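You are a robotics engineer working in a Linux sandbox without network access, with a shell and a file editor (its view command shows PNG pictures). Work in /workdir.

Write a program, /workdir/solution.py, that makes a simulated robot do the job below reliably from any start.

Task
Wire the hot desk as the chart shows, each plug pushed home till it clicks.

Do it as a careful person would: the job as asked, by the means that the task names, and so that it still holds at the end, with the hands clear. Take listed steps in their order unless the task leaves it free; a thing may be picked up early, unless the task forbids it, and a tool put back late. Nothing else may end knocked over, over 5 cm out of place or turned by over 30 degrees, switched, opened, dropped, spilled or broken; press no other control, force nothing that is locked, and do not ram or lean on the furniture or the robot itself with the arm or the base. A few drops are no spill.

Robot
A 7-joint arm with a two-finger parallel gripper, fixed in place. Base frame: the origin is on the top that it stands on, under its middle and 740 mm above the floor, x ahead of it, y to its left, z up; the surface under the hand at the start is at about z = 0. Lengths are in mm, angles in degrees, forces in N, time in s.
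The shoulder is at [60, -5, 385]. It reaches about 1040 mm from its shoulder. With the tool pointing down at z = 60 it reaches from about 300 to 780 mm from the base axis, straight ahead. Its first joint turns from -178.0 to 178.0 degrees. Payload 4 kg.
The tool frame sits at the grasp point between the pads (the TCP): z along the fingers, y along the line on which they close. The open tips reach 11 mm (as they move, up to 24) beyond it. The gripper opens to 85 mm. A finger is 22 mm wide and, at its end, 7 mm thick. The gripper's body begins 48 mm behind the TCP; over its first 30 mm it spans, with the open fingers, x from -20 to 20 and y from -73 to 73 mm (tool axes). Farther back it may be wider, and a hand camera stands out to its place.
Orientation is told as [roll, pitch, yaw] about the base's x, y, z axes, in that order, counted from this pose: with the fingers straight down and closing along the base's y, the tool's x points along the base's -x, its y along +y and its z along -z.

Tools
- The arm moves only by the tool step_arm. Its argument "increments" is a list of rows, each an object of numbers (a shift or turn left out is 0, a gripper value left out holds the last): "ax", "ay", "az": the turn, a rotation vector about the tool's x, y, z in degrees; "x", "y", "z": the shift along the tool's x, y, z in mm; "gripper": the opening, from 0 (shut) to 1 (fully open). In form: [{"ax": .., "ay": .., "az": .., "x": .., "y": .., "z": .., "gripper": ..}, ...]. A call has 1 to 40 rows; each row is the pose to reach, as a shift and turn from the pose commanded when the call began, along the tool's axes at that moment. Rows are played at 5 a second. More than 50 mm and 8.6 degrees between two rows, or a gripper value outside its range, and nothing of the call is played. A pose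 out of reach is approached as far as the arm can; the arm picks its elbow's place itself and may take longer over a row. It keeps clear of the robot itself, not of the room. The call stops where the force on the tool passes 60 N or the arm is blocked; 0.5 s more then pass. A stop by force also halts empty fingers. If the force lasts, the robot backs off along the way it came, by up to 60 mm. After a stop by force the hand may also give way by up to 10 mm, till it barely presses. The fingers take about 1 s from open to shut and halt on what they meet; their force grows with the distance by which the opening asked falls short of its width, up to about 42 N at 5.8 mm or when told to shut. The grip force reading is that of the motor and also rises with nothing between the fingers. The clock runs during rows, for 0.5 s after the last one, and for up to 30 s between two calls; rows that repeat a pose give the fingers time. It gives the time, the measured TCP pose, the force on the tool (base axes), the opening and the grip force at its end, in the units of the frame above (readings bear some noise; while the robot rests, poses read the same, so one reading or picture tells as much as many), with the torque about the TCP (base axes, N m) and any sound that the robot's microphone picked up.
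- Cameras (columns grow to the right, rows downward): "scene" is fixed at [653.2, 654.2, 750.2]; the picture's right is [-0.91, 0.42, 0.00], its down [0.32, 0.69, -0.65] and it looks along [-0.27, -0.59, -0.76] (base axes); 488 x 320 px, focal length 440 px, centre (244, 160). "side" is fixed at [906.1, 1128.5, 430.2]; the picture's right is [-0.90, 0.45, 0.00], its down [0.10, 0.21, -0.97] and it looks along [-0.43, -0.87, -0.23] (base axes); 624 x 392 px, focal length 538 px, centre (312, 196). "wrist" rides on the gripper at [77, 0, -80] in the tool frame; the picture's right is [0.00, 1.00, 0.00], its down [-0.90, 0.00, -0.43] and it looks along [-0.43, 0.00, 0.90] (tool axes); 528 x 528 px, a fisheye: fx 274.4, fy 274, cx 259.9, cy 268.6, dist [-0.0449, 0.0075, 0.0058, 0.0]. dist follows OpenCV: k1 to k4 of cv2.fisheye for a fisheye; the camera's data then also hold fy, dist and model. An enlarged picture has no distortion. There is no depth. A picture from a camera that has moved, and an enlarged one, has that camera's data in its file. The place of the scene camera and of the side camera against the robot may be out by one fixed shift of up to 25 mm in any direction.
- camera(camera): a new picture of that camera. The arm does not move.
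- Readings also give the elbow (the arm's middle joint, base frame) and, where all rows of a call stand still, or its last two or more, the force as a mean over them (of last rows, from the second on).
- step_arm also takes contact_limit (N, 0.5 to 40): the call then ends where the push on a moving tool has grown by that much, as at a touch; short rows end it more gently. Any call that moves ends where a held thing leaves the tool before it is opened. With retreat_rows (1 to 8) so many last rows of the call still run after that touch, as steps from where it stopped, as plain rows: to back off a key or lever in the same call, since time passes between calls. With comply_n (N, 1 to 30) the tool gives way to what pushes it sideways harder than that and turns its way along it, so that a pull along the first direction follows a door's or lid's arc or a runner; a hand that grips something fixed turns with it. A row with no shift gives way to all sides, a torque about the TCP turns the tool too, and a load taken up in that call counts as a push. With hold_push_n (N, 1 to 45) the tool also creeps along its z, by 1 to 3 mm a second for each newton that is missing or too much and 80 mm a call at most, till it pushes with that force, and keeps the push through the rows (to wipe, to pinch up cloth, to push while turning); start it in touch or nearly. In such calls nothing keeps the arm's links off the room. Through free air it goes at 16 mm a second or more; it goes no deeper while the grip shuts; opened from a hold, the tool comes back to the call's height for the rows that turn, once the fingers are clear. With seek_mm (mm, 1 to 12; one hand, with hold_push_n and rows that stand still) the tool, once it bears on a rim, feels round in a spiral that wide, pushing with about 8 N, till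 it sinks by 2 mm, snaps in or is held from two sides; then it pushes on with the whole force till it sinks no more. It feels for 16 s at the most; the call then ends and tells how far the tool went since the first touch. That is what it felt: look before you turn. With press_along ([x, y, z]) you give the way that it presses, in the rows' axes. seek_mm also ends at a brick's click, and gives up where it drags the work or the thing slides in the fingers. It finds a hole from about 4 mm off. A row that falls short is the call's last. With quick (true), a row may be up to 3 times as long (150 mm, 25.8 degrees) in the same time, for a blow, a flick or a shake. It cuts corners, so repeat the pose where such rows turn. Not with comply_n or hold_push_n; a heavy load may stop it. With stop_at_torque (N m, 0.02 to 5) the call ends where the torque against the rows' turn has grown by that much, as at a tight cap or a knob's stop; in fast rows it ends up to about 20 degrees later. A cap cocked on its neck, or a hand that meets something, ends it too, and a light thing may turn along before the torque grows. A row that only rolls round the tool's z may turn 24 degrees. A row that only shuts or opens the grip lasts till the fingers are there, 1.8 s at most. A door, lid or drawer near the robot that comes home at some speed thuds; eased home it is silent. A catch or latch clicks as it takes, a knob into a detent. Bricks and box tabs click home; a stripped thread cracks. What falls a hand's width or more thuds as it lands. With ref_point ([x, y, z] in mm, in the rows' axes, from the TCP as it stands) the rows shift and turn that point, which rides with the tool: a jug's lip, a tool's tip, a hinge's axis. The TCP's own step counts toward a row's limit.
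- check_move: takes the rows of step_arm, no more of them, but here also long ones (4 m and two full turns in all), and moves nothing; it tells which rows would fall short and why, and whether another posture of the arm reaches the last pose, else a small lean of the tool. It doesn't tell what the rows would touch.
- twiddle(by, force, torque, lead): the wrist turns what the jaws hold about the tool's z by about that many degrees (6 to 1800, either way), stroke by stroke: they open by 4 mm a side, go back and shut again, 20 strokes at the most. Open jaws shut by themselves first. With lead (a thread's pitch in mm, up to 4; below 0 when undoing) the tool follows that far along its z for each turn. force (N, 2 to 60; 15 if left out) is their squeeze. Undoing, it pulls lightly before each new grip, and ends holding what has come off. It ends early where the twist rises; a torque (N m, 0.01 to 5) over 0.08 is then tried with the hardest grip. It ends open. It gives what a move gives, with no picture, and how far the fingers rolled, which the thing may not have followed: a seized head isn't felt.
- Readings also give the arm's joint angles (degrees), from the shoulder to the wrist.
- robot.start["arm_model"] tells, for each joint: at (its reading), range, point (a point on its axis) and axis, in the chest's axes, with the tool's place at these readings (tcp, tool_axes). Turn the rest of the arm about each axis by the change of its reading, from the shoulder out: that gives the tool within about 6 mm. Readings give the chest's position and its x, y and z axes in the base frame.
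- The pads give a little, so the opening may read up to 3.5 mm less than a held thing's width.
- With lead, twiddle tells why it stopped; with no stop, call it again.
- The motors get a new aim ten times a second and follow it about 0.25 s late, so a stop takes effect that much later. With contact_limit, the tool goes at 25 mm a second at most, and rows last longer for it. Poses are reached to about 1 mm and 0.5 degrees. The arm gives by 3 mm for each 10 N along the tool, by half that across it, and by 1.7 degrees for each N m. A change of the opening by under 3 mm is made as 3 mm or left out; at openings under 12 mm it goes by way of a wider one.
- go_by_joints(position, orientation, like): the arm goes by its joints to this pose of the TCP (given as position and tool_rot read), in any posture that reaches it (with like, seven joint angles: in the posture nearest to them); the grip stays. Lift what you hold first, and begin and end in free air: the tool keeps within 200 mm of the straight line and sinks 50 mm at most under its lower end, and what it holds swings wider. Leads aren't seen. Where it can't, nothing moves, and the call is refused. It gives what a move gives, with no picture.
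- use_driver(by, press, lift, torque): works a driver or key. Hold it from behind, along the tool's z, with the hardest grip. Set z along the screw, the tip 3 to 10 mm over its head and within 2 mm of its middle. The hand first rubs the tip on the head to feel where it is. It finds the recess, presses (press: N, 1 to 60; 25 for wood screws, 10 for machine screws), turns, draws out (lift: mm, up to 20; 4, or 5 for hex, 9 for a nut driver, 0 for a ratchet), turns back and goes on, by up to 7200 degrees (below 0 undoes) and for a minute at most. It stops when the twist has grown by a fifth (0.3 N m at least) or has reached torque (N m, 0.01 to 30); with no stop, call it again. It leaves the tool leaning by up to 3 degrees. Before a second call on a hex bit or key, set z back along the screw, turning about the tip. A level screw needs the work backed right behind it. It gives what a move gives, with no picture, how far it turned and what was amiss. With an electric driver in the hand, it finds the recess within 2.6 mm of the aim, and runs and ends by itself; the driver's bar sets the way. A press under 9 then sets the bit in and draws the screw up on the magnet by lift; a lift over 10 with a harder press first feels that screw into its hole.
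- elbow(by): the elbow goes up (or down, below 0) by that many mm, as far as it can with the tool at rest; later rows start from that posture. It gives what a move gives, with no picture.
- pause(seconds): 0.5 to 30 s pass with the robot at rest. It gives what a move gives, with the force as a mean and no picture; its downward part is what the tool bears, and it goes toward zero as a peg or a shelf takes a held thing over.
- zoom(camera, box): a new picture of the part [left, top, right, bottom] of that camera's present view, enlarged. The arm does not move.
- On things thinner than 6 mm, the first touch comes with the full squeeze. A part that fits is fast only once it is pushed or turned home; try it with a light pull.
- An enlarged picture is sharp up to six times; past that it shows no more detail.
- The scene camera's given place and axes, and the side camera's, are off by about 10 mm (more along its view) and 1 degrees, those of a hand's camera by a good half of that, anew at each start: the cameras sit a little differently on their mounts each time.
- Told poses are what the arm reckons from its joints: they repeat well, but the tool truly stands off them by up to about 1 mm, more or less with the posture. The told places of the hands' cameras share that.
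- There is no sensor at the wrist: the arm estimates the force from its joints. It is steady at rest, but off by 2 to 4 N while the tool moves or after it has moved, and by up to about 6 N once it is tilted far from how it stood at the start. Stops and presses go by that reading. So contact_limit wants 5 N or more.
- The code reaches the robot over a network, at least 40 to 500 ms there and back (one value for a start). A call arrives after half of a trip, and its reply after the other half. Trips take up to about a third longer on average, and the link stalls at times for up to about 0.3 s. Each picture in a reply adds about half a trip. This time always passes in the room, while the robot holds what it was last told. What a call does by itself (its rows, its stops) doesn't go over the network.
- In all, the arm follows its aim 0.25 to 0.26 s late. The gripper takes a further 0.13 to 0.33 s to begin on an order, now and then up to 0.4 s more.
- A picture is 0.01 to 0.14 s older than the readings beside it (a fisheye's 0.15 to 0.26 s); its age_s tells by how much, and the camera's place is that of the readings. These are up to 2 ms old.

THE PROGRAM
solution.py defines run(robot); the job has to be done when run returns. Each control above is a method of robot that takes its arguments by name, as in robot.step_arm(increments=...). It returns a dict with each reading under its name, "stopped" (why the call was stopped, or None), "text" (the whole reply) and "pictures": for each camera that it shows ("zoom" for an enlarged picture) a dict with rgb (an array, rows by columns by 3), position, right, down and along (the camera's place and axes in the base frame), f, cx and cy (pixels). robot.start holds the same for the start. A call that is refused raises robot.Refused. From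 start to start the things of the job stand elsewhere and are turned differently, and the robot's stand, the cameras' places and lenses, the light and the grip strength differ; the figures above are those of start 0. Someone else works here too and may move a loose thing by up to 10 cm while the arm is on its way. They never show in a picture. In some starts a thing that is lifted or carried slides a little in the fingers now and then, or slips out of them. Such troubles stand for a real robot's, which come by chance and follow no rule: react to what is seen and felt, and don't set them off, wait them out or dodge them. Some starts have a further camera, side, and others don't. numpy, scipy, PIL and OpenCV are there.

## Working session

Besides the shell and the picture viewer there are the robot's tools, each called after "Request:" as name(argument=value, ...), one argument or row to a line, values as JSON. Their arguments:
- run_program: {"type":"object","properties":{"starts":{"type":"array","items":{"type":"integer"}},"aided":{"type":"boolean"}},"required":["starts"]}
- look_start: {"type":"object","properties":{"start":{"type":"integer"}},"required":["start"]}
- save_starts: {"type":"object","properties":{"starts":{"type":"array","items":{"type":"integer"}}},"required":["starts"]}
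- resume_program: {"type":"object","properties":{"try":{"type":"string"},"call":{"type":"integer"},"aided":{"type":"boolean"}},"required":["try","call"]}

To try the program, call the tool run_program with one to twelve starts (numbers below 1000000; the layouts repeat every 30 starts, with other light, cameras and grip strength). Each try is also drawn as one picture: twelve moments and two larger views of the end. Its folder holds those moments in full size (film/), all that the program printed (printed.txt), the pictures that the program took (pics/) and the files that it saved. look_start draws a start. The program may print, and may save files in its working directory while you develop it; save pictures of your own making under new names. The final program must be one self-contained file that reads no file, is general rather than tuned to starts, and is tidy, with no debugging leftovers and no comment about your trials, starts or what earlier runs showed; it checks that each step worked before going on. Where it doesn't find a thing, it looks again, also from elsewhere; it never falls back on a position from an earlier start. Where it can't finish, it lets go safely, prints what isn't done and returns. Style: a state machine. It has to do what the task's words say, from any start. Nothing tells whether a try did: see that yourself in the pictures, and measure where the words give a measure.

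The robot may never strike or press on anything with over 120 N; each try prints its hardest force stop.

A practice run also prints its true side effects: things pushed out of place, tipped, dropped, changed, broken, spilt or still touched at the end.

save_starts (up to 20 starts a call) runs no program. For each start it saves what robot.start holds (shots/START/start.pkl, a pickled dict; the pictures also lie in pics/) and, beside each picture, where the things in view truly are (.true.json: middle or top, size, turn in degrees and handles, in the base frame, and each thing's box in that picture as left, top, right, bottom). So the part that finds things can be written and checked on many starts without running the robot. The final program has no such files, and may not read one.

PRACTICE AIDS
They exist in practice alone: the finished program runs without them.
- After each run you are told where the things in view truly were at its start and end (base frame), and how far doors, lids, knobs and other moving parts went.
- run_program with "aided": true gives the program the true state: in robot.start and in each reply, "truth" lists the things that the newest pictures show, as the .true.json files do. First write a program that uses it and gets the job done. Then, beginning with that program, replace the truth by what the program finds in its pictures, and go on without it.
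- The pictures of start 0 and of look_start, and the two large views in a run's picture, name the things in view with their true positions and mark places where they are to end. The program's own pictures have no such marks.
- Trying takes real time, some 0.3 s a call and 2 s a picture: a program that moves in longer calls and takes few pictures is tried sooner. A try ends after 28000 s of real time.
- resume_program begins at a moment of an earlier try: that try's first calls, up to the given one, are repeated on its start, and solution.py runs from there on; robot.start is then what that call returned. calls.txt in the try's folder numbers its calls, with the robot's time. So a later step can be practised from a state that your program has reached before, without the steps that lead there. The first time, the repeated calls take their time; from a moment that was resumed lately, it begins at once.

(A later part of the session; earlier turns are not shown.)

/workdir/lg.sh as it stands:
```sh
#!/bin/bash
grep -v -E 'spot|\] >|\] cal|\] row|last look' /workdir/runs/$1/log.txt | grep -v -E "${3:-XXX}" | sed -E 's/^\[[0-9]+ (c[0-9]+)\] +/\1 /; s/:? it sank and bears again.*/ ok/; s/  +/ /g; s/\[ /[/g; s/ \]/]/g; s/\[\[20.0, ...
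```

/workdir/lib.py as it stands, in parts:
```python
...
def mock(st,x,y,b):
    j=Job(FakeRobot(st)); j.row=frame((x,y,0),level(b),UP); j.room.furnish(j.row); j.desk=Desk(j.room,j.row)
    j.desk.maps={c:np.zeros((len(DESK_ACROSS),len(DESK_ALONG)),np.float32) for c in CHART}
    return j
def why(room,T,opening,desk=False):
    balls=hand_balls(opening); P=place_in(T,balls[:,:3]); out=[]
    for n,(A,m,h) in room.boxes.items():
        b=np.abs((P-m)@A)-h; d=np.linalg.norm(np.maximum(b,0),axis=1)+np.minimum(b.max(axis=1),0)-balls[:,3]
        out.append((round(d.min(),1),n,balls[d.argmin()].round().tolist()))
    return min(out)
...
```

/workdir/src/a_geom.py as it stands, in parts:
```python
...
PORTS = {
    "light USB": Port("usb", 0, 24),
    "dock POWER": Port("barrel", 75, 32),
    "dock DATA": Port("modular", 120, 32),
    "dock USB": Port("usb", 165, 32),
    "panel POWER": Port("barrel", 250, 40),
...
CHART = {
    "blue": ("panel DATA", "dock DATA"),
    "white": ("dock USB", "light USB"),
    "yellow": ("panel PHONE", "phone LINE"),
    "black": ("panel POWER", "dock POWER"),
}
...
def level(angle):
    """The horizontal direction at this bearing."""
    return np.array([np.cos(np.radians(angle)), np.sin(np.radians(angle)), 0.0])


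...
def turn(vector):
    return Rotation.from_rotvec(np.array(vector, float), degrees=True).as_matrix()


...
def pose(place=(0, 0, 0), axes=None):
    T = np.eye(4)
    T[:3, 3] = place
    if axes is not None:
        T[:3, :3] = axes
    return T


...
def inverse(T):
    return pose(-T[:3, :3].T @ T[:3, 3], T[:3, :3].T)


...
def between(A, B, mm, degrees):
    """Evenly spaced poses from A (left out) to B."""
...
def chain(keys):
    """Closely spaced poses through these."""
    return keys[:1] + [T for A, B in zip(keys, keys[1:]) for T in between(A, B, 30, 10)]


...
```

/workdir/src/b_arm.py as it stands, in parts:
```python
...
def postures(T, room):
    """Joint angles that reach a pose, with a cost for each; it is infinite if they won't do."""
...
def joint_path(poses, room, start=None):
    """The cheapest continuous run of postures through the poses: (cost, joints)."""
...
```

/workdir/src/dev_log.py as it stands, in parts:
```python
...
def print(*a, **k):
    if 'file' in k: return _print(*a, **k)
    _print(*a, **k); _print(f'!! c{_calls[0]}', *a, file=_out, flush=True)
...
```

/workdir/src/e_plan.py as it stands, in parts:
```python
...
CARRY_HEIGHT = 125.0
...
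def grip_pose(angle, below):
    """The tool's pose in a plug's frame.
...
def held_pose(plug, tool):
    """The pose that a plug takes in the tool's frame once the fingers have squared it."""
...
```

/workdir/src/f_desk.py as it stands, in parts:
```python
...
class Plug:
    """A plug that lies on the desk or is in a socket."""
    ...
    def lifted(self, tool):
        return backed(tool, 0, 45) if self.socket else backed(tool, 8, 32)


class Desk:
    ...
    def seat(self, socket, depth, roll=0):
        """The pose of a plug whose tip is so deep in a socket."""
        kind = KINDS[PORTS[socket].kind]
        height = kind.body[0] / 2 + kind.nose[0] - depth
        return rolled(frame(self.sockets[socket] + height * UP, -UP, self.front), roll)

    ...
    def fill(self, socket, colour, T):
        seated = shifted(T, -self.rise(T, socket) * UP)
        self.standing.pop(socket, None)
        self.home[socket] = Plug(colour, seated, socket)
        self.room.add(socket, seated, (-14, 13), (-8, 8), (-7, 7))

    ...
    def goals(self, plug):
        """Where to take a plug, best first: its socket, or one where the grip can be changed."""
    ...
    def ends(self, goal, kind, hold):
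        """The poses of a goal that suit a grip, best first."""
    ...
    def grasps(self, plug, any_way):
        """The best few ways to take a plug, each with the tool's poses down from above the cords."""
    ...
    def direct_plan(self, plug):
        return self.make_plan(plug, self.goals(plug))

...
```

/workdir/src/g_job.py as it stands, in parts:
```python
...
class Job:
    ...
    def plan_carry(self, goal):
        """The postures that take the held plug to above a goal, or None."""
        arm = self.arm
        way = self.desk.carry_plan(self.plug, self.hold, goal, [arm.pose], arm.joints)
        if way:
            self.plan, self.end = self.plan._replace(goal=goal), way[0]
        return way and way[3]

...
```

Request:
run_program(
  starts=[12,1,21,8],
  aided=true,
)

```text
start 12: the program ran to its end; ended at 1246 s after 693 calls; force stops 0; side effects: none; picture: runs/021_start12/film.png
truly, at the start (base frame, mm): blue lead middle [293.0, 143.0, 3.0]; blue plug middle [443.0, 279.0, 7.0], turned -48.0 degrees; blue plug middle [143.0, 7.0, 7.0], turned 132.0 degrees; white lead middle [403.0, 158.0, 2.0]; white plug middle [534.0, 310.0, 5.0], turned -41.0 degrees; white plug middle [273.0, 5.0, 5.0], turned 139.0 degrees; yellow lead middle [324.0, 10.0, 3.0]; yellow plug middle [467.0, 154.0, 7.0], turned -45.0 degrees; yellow plug middle [181.0, -133.0, 7.0], turned 135.0 degrees; black lead middle [343.0, -23.0, 3.0]; black plug middle [480.0, 122.0, 6.0], turned -43.0 degrees; black plug middle [205.0, -169.0, 6.0], turned 137.0 degrees; wiring chart middle [651.0, -83.0, 140.0], turned -142.0 degrees
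truly, at the end (base frame, mm): blue lead middle [488.0, 14.0, 59.0]; blue plug middle [552.0, 78.0, 44.0], turned 45.0 degrees; blue plug middle [424.0, -50.0, 52.0], turned 45.0 degrees; white lead middle [609.0, 105.0, 135.0]; white plug middle [637.0, 163.0, 38.0], turned 45.0 degrees; white plug middle [520.0, 46.0, 46.0], turned 45.0 degrees; yellow lead middle [371.0, -144.0, 104.0]; yellow plug middle [389.0, -85.0, 52.0], turned 44.0 degrees; yellow plug middle [281.0, -192.0, 42.0], turned -135.0 degrees; black lead middle [546.0, 27.0, 142.0]; black plug middle [583.0, 110.0, 45.0], turned 44.0 degrees; black plug middle [460.0, -14.0, 53.0], turned 45.0 degrees
All plugs are home.

start 1: the program ran to its end; ended at 1459 s after 693 calls; force stops 0; side effects: none; picture: runs/021_start1/film.png
truly, at the start (base frame, mm): blue lead middle [496.0, 217.0, 3.0]; blue plug middle [297.0, 255.0, 7.0], turned 79.0 degrees; blue plug middle [694.0, 178.0, 7.0], turned -101.0 degrees; white lead middle [464.0, 267.0, 2.0]; white plug middle [267.0, 305.0, 5.0], turned 79.0 degrees; white plug middle [661.0, 228.0, 5.0], turned -101.0 degrees; yellow lead middle [718.0, 301.0, 3.0]; yellow plug middle [518.0, 265.0, 7.0], turned 99.0 degrees; yellow plug middle [916.0, 339.0, 7.0], turned -79.0 degrees; black lead middle [585.0, 313.0, 3.0]; black plug middle [384.0, 322.0, 6.0], turned 88.0 degrees; black plug middle [785.0, 301.0, 7.0], turned -95.0 degrees; axle plate middle [95.0, 350.0, 14.0], turned 90.0 degrees; plate rest middle [95.0, 395.0, 5.0], turned 0.0 degrees; thumb nut middle [135.0, 265.0, 7.0], turned 180.0 degrees; axle plate middle [95.0, 440.0, 14.0], turned 90.0 degrees
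truly, at the end (base frame, mm): blue lead middle [504.0, 397.0, 147.0]; blue plug middle [405.0, 385.0, 44.0], turned 180.0 degrees; blue plug middle [585.0, 385.0, 52.0], turned -180.0 degrees; white lead middle [369.0, 424.0, 130.0]; white plug middle [285.0, 385.0, 38.0], turned 179.0 degrees; white plug middle [450.0, 385.0, 46.0], turned -180.0 degrees; yellow lead middle [707.0, 366.0, 67.0]; yellow plug middle [635.0, 385.0, 52.0], turned 0.0 degrees; yellow plug middle [788.0, 385.0, 42.0], turned 180.0 degrees; black lead middle [493.0, 384.0, 96.0]; black plug middle [535.0, 385.0, 53.0], turned 90.0 degrees; black plug middle [360.0, 385.0, 45.0], turned 0.0 degrees
inspect: the yellow plug cannot be taken as it lies
inspect: the yellow plug cannot be taken as it lies
All plugs are home.

start 21: the program ran to its end; ended at 2523 s after 1193 calls; force stops 0; side effects: none; picture: runs/021_start21/film.png
truly, at the start (base frame, mm): blue lead middle [567.0, 210.0, 3.0]; blue plug middle [366.0, 188.0, 7.0], turned 96.0 degrees; blue plug middle [768.0, 232.0, 7.0], turned -84.0 degrees; white lead middle [434.0, 268.0, 3.0]; white plug middle [242.0, 324.0, 5.0], turned 74.0 degrees; white plug middle [626.0, 212.0, 6.0], turned -107.0 degrees; yellow lead middle [663.0, 290.0, 3.0]; yellow plug middle [461.0, 304.0, 8.0], turned 85.0 degrees; yellow plug middle [866.0, 286.0, 7.0], turned -90.0 degrees; black lead middle [566.0, 295.0, 3.0]; black plug middle [368.0, 267.0, 7.0], turned 102.0 degrees; black plug middle [765.0, 318.0, 6.0], turned -83.0 degrees
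truly, at the end (base frame, mm): blue lead middle [488.0, 415.0, 142.0]; blue plug middle [405.0, 385.0, 44.0], turned 179.0 degrees; blue plug middle [585.0, 385.0, 52.0], turned -180.0 degrees; white lead middle [400.0, 417.0, 88.0]; white plug middle [451.0, 385.0, 47.0], turned 178.0 degrees; white plug middle [285.0, 385.0, 38.0], turned -2.0 degrees; yellow lead middle [675.0, 393.0, 69.0]; yellow plug middle [787.0, 384.0, 42.0], turned 180.0 degrees; yellow plug middle [635.0, 385.0, 52.0], turned 0.0 degrees; black lead middle [445.0, 436.0, 124.0]; black plug middle [360.0, 385.0, 45.0], turned -180.0 degrees; black plug middle [535.0, 385.0, 53.0], turned -180.0 degrees
carry: no free way for the yellow plug
carry: no free way for the yellow plug
carry: no free way for the yellow plug
carry: no free way for the white plug
All plugs are home.

start 8: the program ran to its end; ended at 2487 s after 1221 calls; force stops 0; side effects: none; picture: runs/021_start8/film.png
truly, at the start (base frame, mm): blue lead middle [334.0, 175.0, 3.0]; blue plug middle [449.0, 341.0, 7.0], turned -35.0 degrees; blue plug middle [219.0, 8.0, 7.0], turned 145.0 degrees; white lead middle [459.0, 125.0, 2.0]; white plug middle [595.0, 272.0, 5.0], turned -43.0 degrees; white plug middle [324.0, -23.0, 5.0], turned 137.0 degrees; yellow lead middle [360.0, -17.0, 3.0]; yellow plug middle [503.0, 126.0, 7.0], turned -45.0 degrees; yellow plug middle [217.0, -160.0, 7.0], turned 135.0 degrees; black lead middle [451.0, 4.0, 3.0]; black plug middle [587.0, 151.0, 6.0], turned -43.0 degrees; black plug middle [315.0, -144.0, 6.0], turned 137.0 degrees; wiring chart middle [722.0, -111.0, 140.0], turned -133.0 degrees; corner brush middle [677.0, 405.0, 11.0], turned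 45.0 degrees; thumb nut middle [728.0, 353.0, 7.0], turned 45.0 degrees; axle plate middle [817.0, 322.0, 14.0], turned -45.0 degrees
truly, at the end (base frame, mm): blue lead middle [591.0, -6.0, 138.0]; blue plug middle [623.0, 78.0, 44.0], turned 45.0 degrees; blue plug middle [495.0, -49.0, 52.0], turned 45.0 degrees; white lead middle [627.0, 83.0, 62.0]; white plug middle [591.0, 46.0, 46.0], turned 44.0 degrees; white plug middle [707.0, 163.0, 38.0], turned -136.0 degrees; yellow lead middle [423.0, -184.0, 73.0]; yellow plug middle [352.0, -193.0, 42.0], turned 45.0 degrees; yellow plug middle [460.0, -85.0, 52.0], turned -135.0 degrees; black lead middle [620.0, -5.0, 101.0]; black plug middle [654.0, 109.0, 45.0], turned 45.0 degrees; black plug middle [530.0, -14.0, 53.0], turned 45.0 degrees
carry: the arm was held up on its way (the held thing left the tool; the commanded pose is now the measured one)
take: no free way for the arm
insert: the white plug has shifted far in the fingers
push_home: the white plug does not click into dock USB
carry: the arm was held up on its way (the held thing left the tool; the commanded pose is now the measured one)
push_home: the white plug does not click into light USB
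carry: the arm was held up on its way (the held thing left the tool; the commanded pose is now the measured one)
All plugs are home.
```

```bash
cd /workdir; ./lg.sh 021_start21 110 ' light |hold 1|seen' | head -120
```

```text
c49 drift [0.8 -0.2 0.5] looks 7 miss 0.0 0.1 row [285.0 384.8 -0.0] -0.0
c67 inspect yellow 0.9 [578.5 -98.8 6.5] 0 [-0.2 -0.0] 
c67 plan ('panel SPARE', False) [0.8 -0 -0.5]
c97 parked 7.8
c99 withdraw stopped None [0.4 -0.8 -0.8]
c108 inspect yellow panel SPARE 1.0 [399.7 0.2 58.0] -86 [-89.6 0.0] 
c108 plan ('phone LINE', True) [0.5 -0 -0.8]
c135 push phone LINE 22 0 13.5 ['snap'] [0.4 -0.6]
c138 withdraw stopped None [-0.4 0.6 1.3]
c139 heard thud go_by_joints
c153 astray yellow
c157 inspect yellow phone LINE 1.0 [501.8 0.2 42.4] -46 [-89.1 0.6] 
c157 plan HOIST [0.5 -0.0 -0.8]
c172 heard pop step_arm
c206 inspect yellow 0.9 [439.6 -241.9 8.8] -7 [-0.5 66.0] 
c206 plan ('panel DATA', False) [0.7 -0.2 -0.6]
c239 seek 7.2 [1.8 -0.6] ok
c241 parked 7.6
c243 withdraw stopped None [1.7 -0.8 2.9]
c250 inspect yellow panel DATA 1.0 [299.5 -0.0 57.6] 24 [-88.8 -1.0] 
c250 plan ('phone LINE', True) [0.5 0.0 -0.8]
c276 push phone LINE 22 0 13.7 ['snap'] [-0.5 0.1]
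c279 withdraw stopped None [1 0.2 0.8]
c285 no plan direct_plan yellow [464 -208.] -83
c297 inspect yellow 0.9 [463.4 -207.8 7.6] -81 [0.2 88.3] 
c297 plan (None, False) [0.0 -0.0 -1.]
c323 no plan direct_plan yellow [466 -246.] -90
c331 inspect yellow 0.9 [467.2 -246.5 6.6] -89 [-0.4 -0.1] 
c331 plan (None, False) [0 -0.0 -1.]
c350 retreat
c359 no plan direct_plan yellow [470 -230.] -83
c367 inspect yellow 0.9 [470.8 -229.7 6.6] -84 [-0.3 -0.9] 
c367 plan (None, False) [0.0 -0.0 -1.]
c386 retreat
c402 drag touch yellow 12.6 [-1 1.4 1.4]
c403 dragged 5.8 [-0.2 -0.6 0.5]
c419 drag touch yellow 12.7 [-1.2 0.1 0.7]
c420 dragged 13.4 [2.1 -1.7 8.9]
c429 no plan direct_plan yellow [416 -216.] -112
c437 inspect yellow 0.9 [416.4 -214.6 6.6] -116 [-0.1 -0.8] 
c437 plan (None, False) [-0.0 -0.0 -1.]
c479 inspect yellow phone LINE 0.9 [501.8 0.0 43.0] 40 [-89.3 -0.4] 
c479 plan HOIST [0.5 0 -0.8]
c495 heard pop step_arm
c525 inspect yellow 0.9 [403.7 -226.1 7.8] 13 [0.1 16.6] 
c525 plan ('panel SPARE', False) [0.7 0.2 -0.5]
!! c538 carry: no free way for the yellow plug
c561 inspect yellow 0.9 [391.4 -190.5 8.7] -21 [-1.6 28.9] 
c561 plan ('panel SPARE', False) [0.7 -0.2 -0.5]
!! c574 carry: no free way for the yellow plug
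c599 inspect yellow 1.0 [434.8 -184.4 7.5] -51 [-0.2 12.7] 
c599 plan ('panel SPARE', False) [0.5 -0.5 -0.5]
!! c612 carry: no free way for the yellow plug
c633 inspect yellow 0.9 [590.8 -360.6 6.6] -43 [-0.4 -0.2] 
c633 plan ('panel SPARE', False) [0.6 -0.5 -0.5]
c662 parked 8.5
c664 withdraw stopped None [-0.4 -0.9 -0.9]
c672 inspect yellow panel SPARE 1.0 [399.4 0.0 57.7] 100 [-89.4 -0.0] 
c672 plan ('phone LINE', True) [0.5 0.0 -0.8]
c698 push phone LINE 22 0 13.3 ['snap'] [0.2 -0.3]
c701 withdraw stopped None [1.2 -0.1 2.3]
c718 inspect yellow 0.9 [354.1 -95.8 8.7] 104 [12.5 -0.1] [[20.0, 6.0], [20.0, 20.0]]
c718 plan ('panel PHONE', True) [-0.2 0.9 -0.3]
c754 withdraw stopped None [-0.2 0.9 0.]
c761 no plan direct_plan black [478 -68.] 7
c772 inspect black 0.9 [81.3 -118.3 6.6] -169 [-3.2 0.1] 
c772 plan ('dock POWER', True) [-0.7 -0.1 -0.6]
c799 withdraw stopped None [1.3 0.3 -2.1]
c806 no plan direct_plan black [360 -62.] -8
c817 inspect black 0.9 [361.2 -61.4 6.4] -9 [-2.2 -0.5] 
c817 plan (None, False) [-0.1 0.0 -0.9]
c852 inspect black 0.9 [327.2 -112.0 6.2] -32 [-0.6 0.9] 
c852 plan ('panel POWER', True) [0.6 -0.4 -0.5]
c884 withdraw stopped None [-0.2 0.5 -2.2]
c904 inspect white 0.9 [-43.9 -60.2 5.3] 164 [-0.2 -2.5] 
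c904 plan ('light USB', True) [-0.7 0.2 -0.6]
!! c927 carry: no free way for the white plug
c975 inspect white 0.9 [37.4 -104.8 14.1] -11 [-25.8 -34.4] 
c975 plan ('dock USB', True) [0.4 -0.1 -0.8]
c1018 seek 4.5 [-1.2 0.7] 
c1020 push dock USB 22 0 5.8 [] [-0.9 -1.9]
c1021 push dock USB 25 0 7.7 [] [-0.9 -2.0]
c1022 push dock USB 25 3 8.3 [] [-0.7 -2.5]
c1023 push dock USB 25 -3 8.3 [] [-0.8 -0.7]
c1024 push dock USB 25 6 9.7 ['snap'] [-0.9 -3.1]
c1027 withdraw stopped None [0.3 -0.3 -1.7]
c1046 inspect white 0.9 [274.3 -156.2 5.2] -35 [-0.1 -1.7] [[20.0, 14.5], [20.0, 20.0]]
c1046 plan ('light USB', True) [0.6 -0.4 -0.5]
c1069 seek 3.7 [-1.5 4.5] 
c1074 withdraw stopped None [0.8 0.1 -2.2]
c1095 inspect blue 0.9 [478.6 -138.8 6.7] 9 [-0.2 1.9] 
c1095 plan ('panel DATA', True) [0.8 0.1 -0.5]
c1127 push panel DATA 22 0 13.2 ['snap'] [0.1 0.1]
c1130 withdraw stopped None [1.2 -0.2 -1.1]
c1146 inspect blue 0.9 [88.2 -188.3 6.6] -114 [-0.5 -0.4] 
c1146 plan ('dock DATA', True) [-0.3 -0.7 -0.5]
c1177 withdraw stopped None [-1.2 1.2 -2.]
!! c1193 All plugs are home.
```

```bash
cd /workdir && cat > t15.py <<'E'
from lib import *
# coverage of direct plans for a second plug round its anchor
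st,x,y,b={'A':(0,707,233.4,225),'B':(21,285,385,0),'C':(12,636.3,162.7,225)}[sys.argv[1]]
for colour,anchor in (('yellow','phone LINE'),('yellow','panel PHONE'),('blue','panel DATA'),('blue','dock DATA'),('black','panel POWER'),('black','dock POWER'),('white','dock USB'),('white','light USB')):
  j=mock(st,x,y,b); d=j.desk
  if colour!='yellow':
    for s in CHART['yellow']: d.fill(s,'yellow',d.seat(s,0))
  d.fill(anchor,colour,d.seat(anchor,0)); a=PORTS[anchor].along
  out=[]
  for az in range(-15,-180,-15):
    s=''
    for r,roll in ((200,0),(260,0),(260,90)):
        c=np.array([a,0,0])+r*level(az)
        p=Plug(colour,j.row@pose((c[0],c[1],6.5),turn([0,0,az])@turn([roll,0,0])))
        s+='D' if d.direct_plan(p) else '.'
    out.append(f'{-az}:{s}')
  print(sys.argv[1],f'{anchor:12}',' '.join(out),flush=True)
E
(python3 t15.py B > /tmp/b.txt &  python3 t15.py A > /tmp/a.txt; wait); cat /tmp/a.txt /tmp/b.txt; ./lg.sh 021_start8 110 ' light |seen|withdraw' | cut -c1-100 | head -130
```

```text
A phone LINE   15:.DD 30:.DD 45:D.. 60:D.. 75:D.. 90:DDD 105:DDD 120:DDD 135:DDD 150:DDD 165:...
A panel PHONE  15:... 30:DDD 45:DDD 60:DDD 75:DDD 90:DDD 105:DDD 120:DDD 135:DDD 150:DDD 165:...
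A panel DATA   15:... 30:DDD 45:DDD 60:DDD 75:DDD 90:DDD 105:DDD 120:DDD 135:DDD 150:DDD 165:...
A dock DATA    15:... 30:DDD 45:DDD 60:DDD 75:DDD 90:DDD 105:DDD 120:DDD 135:DDD 150:D.. 165:D..
A panel POWER  15:... 30:DDD 45:DDD 60:DDD 75:DDD 90:DDD 105:DDD 120:DDD 135:DDD 150:DDD 165:.DD
A dock POWER   15:... 30:DDD 45:DDD 60:DDD 75:DDD 90:DDD 105:DDD 120:DDD 135:D.. 150:... 165:...
A dock USB     15:... 30:DD. 45:DD. 60:DD. 75:DD. 90:DD. 105:DD. 120:DD. 135:DD. 150:DD. 165:.D.
A light USB    15:... 30:.DD 45:.DD 60:.DD 75:DDD 90:DDD 105:DDD 120:... 135:... 150:... 165:...
B phone LINE   15:... 30:... 45:... 60:... 75:... 90:... 105:... 120:... 135:... 150:... 165:...
B panel PHONE  15:... 30:DDD 45:DDD 60:DDD 75:DDD 90:DDD 105:DDD 120:.DD 135:.DD 150:.DD 165:...
B panel DATA   15:... 30:DDD 45:DDD 60:DDD 75:DDD 90:DDD 105:DDD 120:DDD 135:DDD 150:DDD 165:...
B dock DATA    15:... 30:DDD 45:DDD 60:DDD 75:DDD 90:DDD 105:DDD 120:DDD 135:DDD 150:D.. 165:D..
B panel POWER  15:... 30:DDD 45:DDD 60:DDD 75:DDD 90:DDD 105:DDD 120:DDD 135:DDD 150:DDD 165:.DD
B dock POWER   15:... 30:DDD 45:DDD 60:DDD 75:DDD 90:DDD 105:DDD 120:DDD 135:D.. 150:... 165:...
B dock USB     15:... 30:DD. 45:DD. 60:DD. 75:DD. 90:DD. 105:DD. 120:DD. 135:DD. 150:DD. 165:.D.
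B light USB    15:... 30:DDD 45:DDD 60:DDD 75:DDD 90:DDD 105:DDD 120:... 135:... 150:... 165:...
c60 drift [0.2 0.9 0.7] looks 8 miss 0.0 0.1 row [706.9 162.3 0.4] -135.0
c75 inspect yellow 0.9 [573.0 -118.8 6.0] 0 [0.1 0.1] 
c75 plan ('panel PHONE', False) [0.8 0 -0.5]
c88 hold 14.7 0.7 0.3 0 TRUE [0.5 -0.7 -1.6]
c89 heard thud go_by_joints
c89 stopped go_by_joints the held thing left the tool; the commanded pose is now the measured one [1
!! c89 carry: the arm was held up on its way (the held thing left the tool; the commanded pose is no
c111 inspect yellow 0.9 [575.0 -101.5 6.0] 10 [-0.1 -0.2] 
c111 plan ('panel PHONE', False) [0.8 0.1 -0.5]
!! c114 take: no free way for the arm
c133 inspect yellow 0.9 [172.3 -118.1 6.1] -179 [-0.3 0.3] [[17.0, 20.0], [20.0, 20.0]]
c133 plan ('panel PHONE', False) [-0.8 -0.0 -0.5]
c149 hold 15.2 0.7 0.2 0 TRUE [0.8 0 0.5]
c159 hold 15.2 0.7 0.9 0 TRUE [0.5 -0 0.7]
c162 parked 8.1
c175 inspect yellow panel PHONE 1.0 [349.6 0.2 57.2] -98 [-89.4 -0.0] 
c175 plan ('phone LINE', True) [0.5 -0.0 -0.8]
c193 hold 12.8 0.7 -0.6 0 TRUE [-0.4 -0.1 0.4]
c198 hold 12.8 0.7 0.4 0 TRUE [0.1 -0.3 -0.3]
c236 inspect yellow 0.9 [598.4 -101.5 6.1] -7 [-0 1.3] 
c236 plan ('panel PHONE', True) [0.8 -0.0 -0.5]
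c250 hold 14.7 0.7 0.5 0 TRUE [0.4 -0.1 -0.1]
c260 hold 14.7 0.7 0.5 0 TRUE [0.2 -0.3 -0.]
c286 inspect black 0.9 [92.4 -77.6 5.5] -178 [-0.3 0.0] 
c286 plan ('dock POWER', True) [-0.6 -0.0 -0.7]
c298 hold 12.0 0.6 -0.0 0 TRUE [0.1 0.4 0.4]
c309 hold 12.0 0.7 0.3 0 TRUE [-0.3 -0.7 0.5]
c324 no plan direct_plan black [374 -46.] 0
c324 no plan detour_plan black [374 -46.] 0
c333 drag touch black 11.7 [-1 0 0.7]
c334 dragged 7.8 [-1.8 -1.2 0.7]
c343 no plan direct_plan black [380 -78.] -8
c356 inspect black 0.9 [380.3 -77.7 5.6] -10 [-0.6 -0.2] 
c356 plan (None, False) [0.0 -0.0 -1.]
c371 hold 12.0 0.6 -0.3 0 TRUE [-0.7 0 -0.3]
c394 inspect black 0.9 [328 -112.2 5.6] -32 [-0.5 -0.0] 
c394 plan ('panel POWER', True) [0.6 -0.4 -0.5]
c409 hold 12.0 0.8 0.5 0 TRUE [0.2 -0 0.2]
c419 hold 12.0 0.7 0.8 0 TRUE [-0.2 0.1 0.2]
c445 inspect white 0.9 [0.4 -157.2 4.5] -178 [-0.2 0.0] 
c445 plan ('light USB', True) [-0.8 -0.0 -0.5]
c460 hold 16.0 0.7 0.2 0 TRUE [0.4 -0.3 -0.2]
c472 hold 16.0 0.6 -7.9 0 TRUE [1 0.4 0.9]
!! c472 insert: the white plug has shifted far in the fingers
c498 inspect white 0.9 [275.7 -95.3 6.0] -42 [-7.4 -1.9] 
c498 plan ('dock USB', True) [0.4 -0.4 -0.7]
c519 hold 16.0 0.8 -0.1 0 TRUE [0.3 -0.3 0.6]
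c527 hold 16.0 0.8 -0.1 55 TRUE [0.1 -0 -0.]
c534 hold 16.0 0.8 0.1 -1 TRUE [-0.4 0.1 -0.3]
c537 seek 2.0 [3.5 -10.7] 
c541 hold 16.0 0.7 -1.0 -2 TRUE [-1.8 -0.3 0.2]
c544 seek 2.8 [2.2 1.2] 
c546 push dock USB 22 0 2.9 [] [2.3 1.5]
c547 push dock USB 25 0 3.2 [] [1.7 1.1]
c548 push dock USB 25 3 3.7 [] [0.5 0.4]
c549 push dock USB 25 -3 3.7 [] [2.3 1.8]
c550 push dock USB 25 6 6.3 [] [-0.0 -0.]
c551 push dock USB 25 -6 6.2 [] [2.9 2.2]
c552 push dock USB 25 9 14.1 [] [1.5 0.4]
c553 push dock USB 25 -9 10.8 [] [4.2 2.2]
c554 push dock USB 31 0 12.0 [] [2.8 1.2]
c555 push dock USB 31 3 13.2 [] [2.2 1.0]
c556 push dock USB 31 -3 11.9 [] [3 1.3]
!! c556 push_home: the white plug does not click into dock USB
c598 inspect white 0.9 [153.1 -140 8.0] -50 [-1.5 47.7] 
c598 plan ('dock USB', True) [0.3 -0.6 -0.6]
c617 hold 9.9 0.8 -0.6 0 TRUE [-0.2 0.6 -0.1]
c627 hold 9.9 0.7 0.5 0 TRUE [-0.1 -0.4 1.1]
c632 push dock USB 22 0 9.3 ['snap'] [-0.6 -0.5]
c653 inspect white 0.9 [245.8 -149.3 7.9] -118 [-0.1 -52.6] 
c653 plan (None, False) [0.1 -0.1 -0.9]
c671 hold 9.9 0.8 -0.2 0 TRUE [0.6 -1.1 -0.5]
c692 inspect white 0.9 [236.1 -187.4 7.3] -121 [-0.1 -36.4] 
c692 plan ('light USB', True) [-0.5 -0.6 -0.5]
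c710 hold 18.9 0.8 -0.7 -25 TRUE [-0.2 -0.6 1.1]
c712 heard thud go_by_joints
c712 stopped go_by_joints the held thing left the tool; the commanded pose is now the measured one [
!! c712 carry: the arm was held up on its way (the held thing left the tool; the commanded pose is n
c730 inspect white 0.9 [162.6 -121.4 7.9] -164 [-0.2 -53.2] 
c730 plan (None, False) [-0.0 -0.1 -0.9]
c743 hold 9.9 0.7 0.1 0 TRUE [0.4 -0.5 0.1]
c767 inspect white 0.9 [115.9 -105.4 8.0] -165 [-0.1 -57.3] 
c767 plan (None, False) [-0.0 -0.1 -0.9]
c785 hold 9.9 0.7 -0.4 0 TRUE [0.1 0.3 0.2]
c807 inspect white 1.0 [78.8 -103.3 7.8] 172 [-0.1 -48.6] 
c807 plan (None, False) [-0.1 -0.1 -0.9]
c822 hold 9.9 0.8 0.0 0 TRUE [1 -1.1 -0.2]
c845 inspect white 0.8 [40.9 -97.8 6.7] 167 [0.5 -25.7] 
c845 plan ('light USB', True) [-0.7 0.2 -0.5]
c857 hold 16.3 0.8 0.2 0 TRUE [0.4 -0.1 -0.1]
c870 hold 16.3 0.7 0.6 0 TRUE [0.3 -0.3 -0.3]
c873 seek 5.5 [-0.9 3.3] 
c909 inspect white dock USB 1.0 [164.9 -0.2 44.3] 129 [-89.0 -0.6] 
c909 plan HOIST [-0.0 0.5 -0.8]
c922 heard pop step_arm
c979 inspect white 0.9 [498.0 -150.0 10.5] 8 [-23.3 6.0] 
c979 plan ('dock USB', True) [0.5 0.1 -0.8]
c996 hold 16.0 0.7 -0.1 0 TRUE [-0.4 -0.5 -0.1]
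c1005 hold 16.0 0.8 0.6 0 TRUE [0.5 -0.1 0.5]
c1010 push dock USB 22 0 9.3 ['snap'] [-0.4 -0.2]
c1020 no plan direct_plan white [136 -56.] 150
c1030 inspect white 0.9 [135.6 -55.9 4.6] 148 [-0.0 -1.6] 
c1030 plan ('light USB', True) [-0.7 0.4 -0.5]
c1051 hold 16.0 0.8 0.2 0 TRUE [0 0.3 0.1]
c1062 hold 16.0 0.7 0.6 0 TRUE [0.2 -0 0.2]
c1065 seek 5.7 [-1.0 -0.7] 
c1090 inspect blue 0.9 [452.4 -235.6 6.0] 11 [-0.1 -0.0] 
c1090 plan ('panel DATA', True) [0.8 0.1 -0.5]
c1105 hold 14.7 0.7 0.2 0 TRUE [0.6 -0.4 -0.]
c1116 hold 15.2 0.7 0.2 0 TRUE [-0 0.1 -0.3]
c1121 push panel DATA 22 0 13.5 ['snap'] [-0.4 -0.1]
c1139 inspect blue 0.9 [119.9 -209.0 6.2] -112 [-0.4 1.3] 
c1139 plan ('dock DATA', True) [-0.3 -0.7 -0.5]
c1151 hold 15.2 0.7 0.1 0 TRUE [0.8 -0.1 -0.1]
c1152 heard thud go_by_joints
c1152 stopped go_by_joints the held thing left the tool; the commanded pose is now the measured one 
!! c1152 carry: the arm was held up on its way (the held thing left the tool; the commanded pose is 
c1168 inspect blue 0.9 [52.8 -185.1 6.1] -130 [-0.4 0.3] 
c1168 plan ('dock DATA', True) [-0.5 -0.6 -0.5]
c1183 hold 15.2 0.7 -0.0 0 TRUE [0.1 0.2 -0.3]
c1193 hold 14.7 0.8 1.6 0 TRUE [0.9 -0.2 0.7]
c1198 push dock DATA 22 0 14.0 ['snap'] [-0.5 -1.1]
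!! c1221 All plugs are home.
```

```bash
cd /workdir && ./lg.sh 021_start21 120 'withdraw|inspect|plan' | awk '{n=substr($1,2)+0; if ($1=="!!") n=substr($2,2)+0; if ((n>225&&n<242)||(n>530&&n<615)||(n>915&&n<1075)||n>1178) print}'; echo; ./lg.sh 021_start8 120 'withdraw' | awk '{n=substr($1,2)+0; if (n>868&&n<890) print}'; ls runs/021_start8/ | grep hold | sed -n '15,22p' | tr '\n' ' '
```

```text
c236 hold 12.9 0.7 0.2 0 TRUE [0.9 -2 -0.2]
c238 light panel DATA 3.1 [0.4 0.6]
c239 seek 7.2 [1.8 -0.6] ok
c241 parked 7.6
c538 hold 19.9 0.8 -1.0 36 TRUE [-0.8 -0.6 2.7]
!! c538 carry: no free way for the yellow plug
c574 hold 19.9 0.9 -1.5 38 TRUE [-2 0.3 1.9]
!! c574 carry: no free way for the yellow plug
c612 hold 19.6 0.6 -2.9 32 TRUE [-3.1 -0.1 4.2]
!! c612 carry: no free way for the yellow plug
c918 hold 16.1 0.6 0.5 0 TRUE [0.8 -0.3 -2.4]
c927 hold 16.1 0.7 0.1 -55 TRUE [1.7 0.8 -2.8]
!! c927 carry: no free way for the white plug
c997 hold 18.9 0.9 -0.1 -26 TRUE [0 0.1 0.5]
c1008 hold 16.1 0.6 0.3 27 TRUE [-0.7 1 -0.6]
c1015 hold 16.1 0.7 0.7 0 TRUE [0.3 0.1 -0.8]
c1017 light dock USB 2.3 [-0.4 -0.9]
c1018 seek 4.5 [-1.2 0.7] 
c1020 push dock USB 22 0 5.8 [] [-0.9 -1.9]
c1021 push dock USB 25 0 7.7 [] [-0.9 -2.0]
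c1022 push dock USB 25 3 8.3 [] [-0.7 -2.5]
c1023 push dock USB 25 -3 8.3 [] [-0.8 -0.7]
c1024 push dock USB 25 6 9.7 ['snap'] [-0.9 -3.1]
c1058 hold 16.1 0.8 0.7 0 TRUE [0.5 0.3 -0.4]
c1066 hold 16.1 0.6 -1.4 0 TRUE [0.4 0.7 -0.1]
c1068 light light USB 0.8 [-0.5 -0.1]
c1069 seek 3.7 [-1.5 4.5] 
c1071 push light USB 22 0 9.2 ['snap'] [-0.8 1.3]
c1181 seen light USB 0 0.9 0.1
c1182 seen dock POWER None 0.9 0.0
c1183 seen dock DATA None 0.9 -0.1
c1184 seen dock USB None 0.9 1.2
c1187 seen panel POWER 0 1.0 -0.6
c1188 seen panel DATA None 1.0 -0.8
c1189 seen panel PHONE None 0.8 -0.0
c1192 seen phone LINE 0 1.0 -0.0
!! c1193 All plugs are home.

c870 hold 16.3 0.7 0.6 0 TRUE [0.3 -0.3 -0.3]
c872 light light USB 2.2 [-0.5 0.6]
c873 seek 5.5 [-0.9 3.3] 
c875 push light USB 22 0 8.3 [] [-1.0 5.1]
c876 push light USB 25 0 11.6 [] [-0.9 4.4]
c877 push light USB 25 3 12.8 [] [-0.8 3.8]
c878 push light USB 25 -3 11.5 [] [-1.1 4.6]
c879 push light USB 25 6 13.4 [] [-0.8 3.2]
c880 push light USB 25 -6 10.5 [] [-1.4 4.6]
c881 push light USB 25 9 14.5 [] [-1.3 2.3]
c882 push light USB 25 -9 9.5 [] [-2.1 4.8]
c883 push light USB 31 0 11.8 [] [-2.3 2.9]
c884 push light USB 31 3 12.7 [] [-2.0 2.3]
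c885 push light USB 31 -3 11.1 [] [-2.4 3.0]
d034_hold.pkl d035_hold.pkl d036_hold.pkl d037_hold.pkl d040_hold.pkl d041_hold.pkl d044_hold.pkl d047_hold.pkl 
```

```bash
cd /workdir && cat > t16.py <<'E'
from lib import *
j=mock(21,285,385,0); d=j.desk
d.fill('phone LINE','yellow',d.seat('phone LINE',0))
print({s:round(float(postures(d.seat(s,0)@grip_pose(55,5),d.room)[1].min()),2) for s in PORTS})
for az in (-30,-45,-60,-90,-120,-150):
    c=np.array([502,0,0])+230*level(az)
    p=Plug('yellow',j.row@pose((c[0],c[1],6.5),turn([0,0,az])))
    gs=d.grasps(p,False); print(az,len(gs),[g.socket for g in d.goals(p)])
    for g,w in gs[:2]:
        hold=held_pose(p.pose,g.tool); lead=w+chain([g.tool,p.lifted(g.tool)])
        print('  grasp q',joint_path(lead,d.room)[1][-1].round())
        for end in d.ends(d.goals(p)[0],p.kind,hold):
            above=pose((*end[:2,3],CARRY_HEIGHT),end[:3,:3]); des=[T@inverse(hold) for T in between(above,end,30,10)]
            jp=joint_path(des,d.room)[1]
            print('   end',None if jp is None else jp[-1].round(),why(d.room,des[-1],30)[:2],bool(plan_carry(d.room,lead,hold,end,d.anchor('yellow'))),bool(plan_carry(d.room,lead,hold,end,None)))
E
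python3 t16.py
```

```text
{'light USB': 0.02, 'dock POWER': 0.0, 'dock DATA': 0.0, 'dock USB': 0.0, 'panel POWER': 0.0, 'panel DATA': 0.0, 'panel PHONE': 0.0, 'panel SPARE': 0.0, 'phone LINE': inf}
-30 0 ['panel PHONE']
-45 0 ['panel PHONE']
-60 0 ['panel PHONE']
-90 0 ['panel PHONE']
-120 0 ['panel PHONE']
-150 0 ['panel PHONE']
```

```bash
cd /workdir && grep -E 'inspect y|inspect w|inspect b|last look|hold ' runs/021_start21/log.txt | awk '{print NR, $2, $3, $4, $5}' | grep -E 'c(525|53.|561|57.|599|61.|91.|927|99.|1008|1015)\]' | tr '\n' ';'; R=runs/021_start21; ls $R | grep -c pkl; grep -E 'inspect y|inspect w|inspect b|last look|hold ' runs/021_start8/log.txt | awk '{print NR, $2, $3, $4, $5}' | grep -E 'c(472|527|534|870)\]' | tr '\n' ';'
```

```text
33 c525] inspect yellow 0.95;34 c533] last look 0.91;35 c538] hold 19.9 0.89;36 c561] inspect yellow 0.98;38 c574] hold 19.9 0.91;39 c599] inspect yellow 1.0;41 c612] hold 19.6 0.64;66 c913] last look 0.91;67 c918] hold 16.1 0.67;68 c927] hold 16.1 0.76;70 c992] last look 0.92;71 c997] hold 18.9 0.9;72 c1008] hold 16.1 0.67;73 c1015] hold 16.1 0.75;117
31 c472] hold 16.0 0.65;35 c527] hold 16.0 0.81;36 c534] hold 16.0 0.85;60 c870] hold 16.3 0.77;
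```

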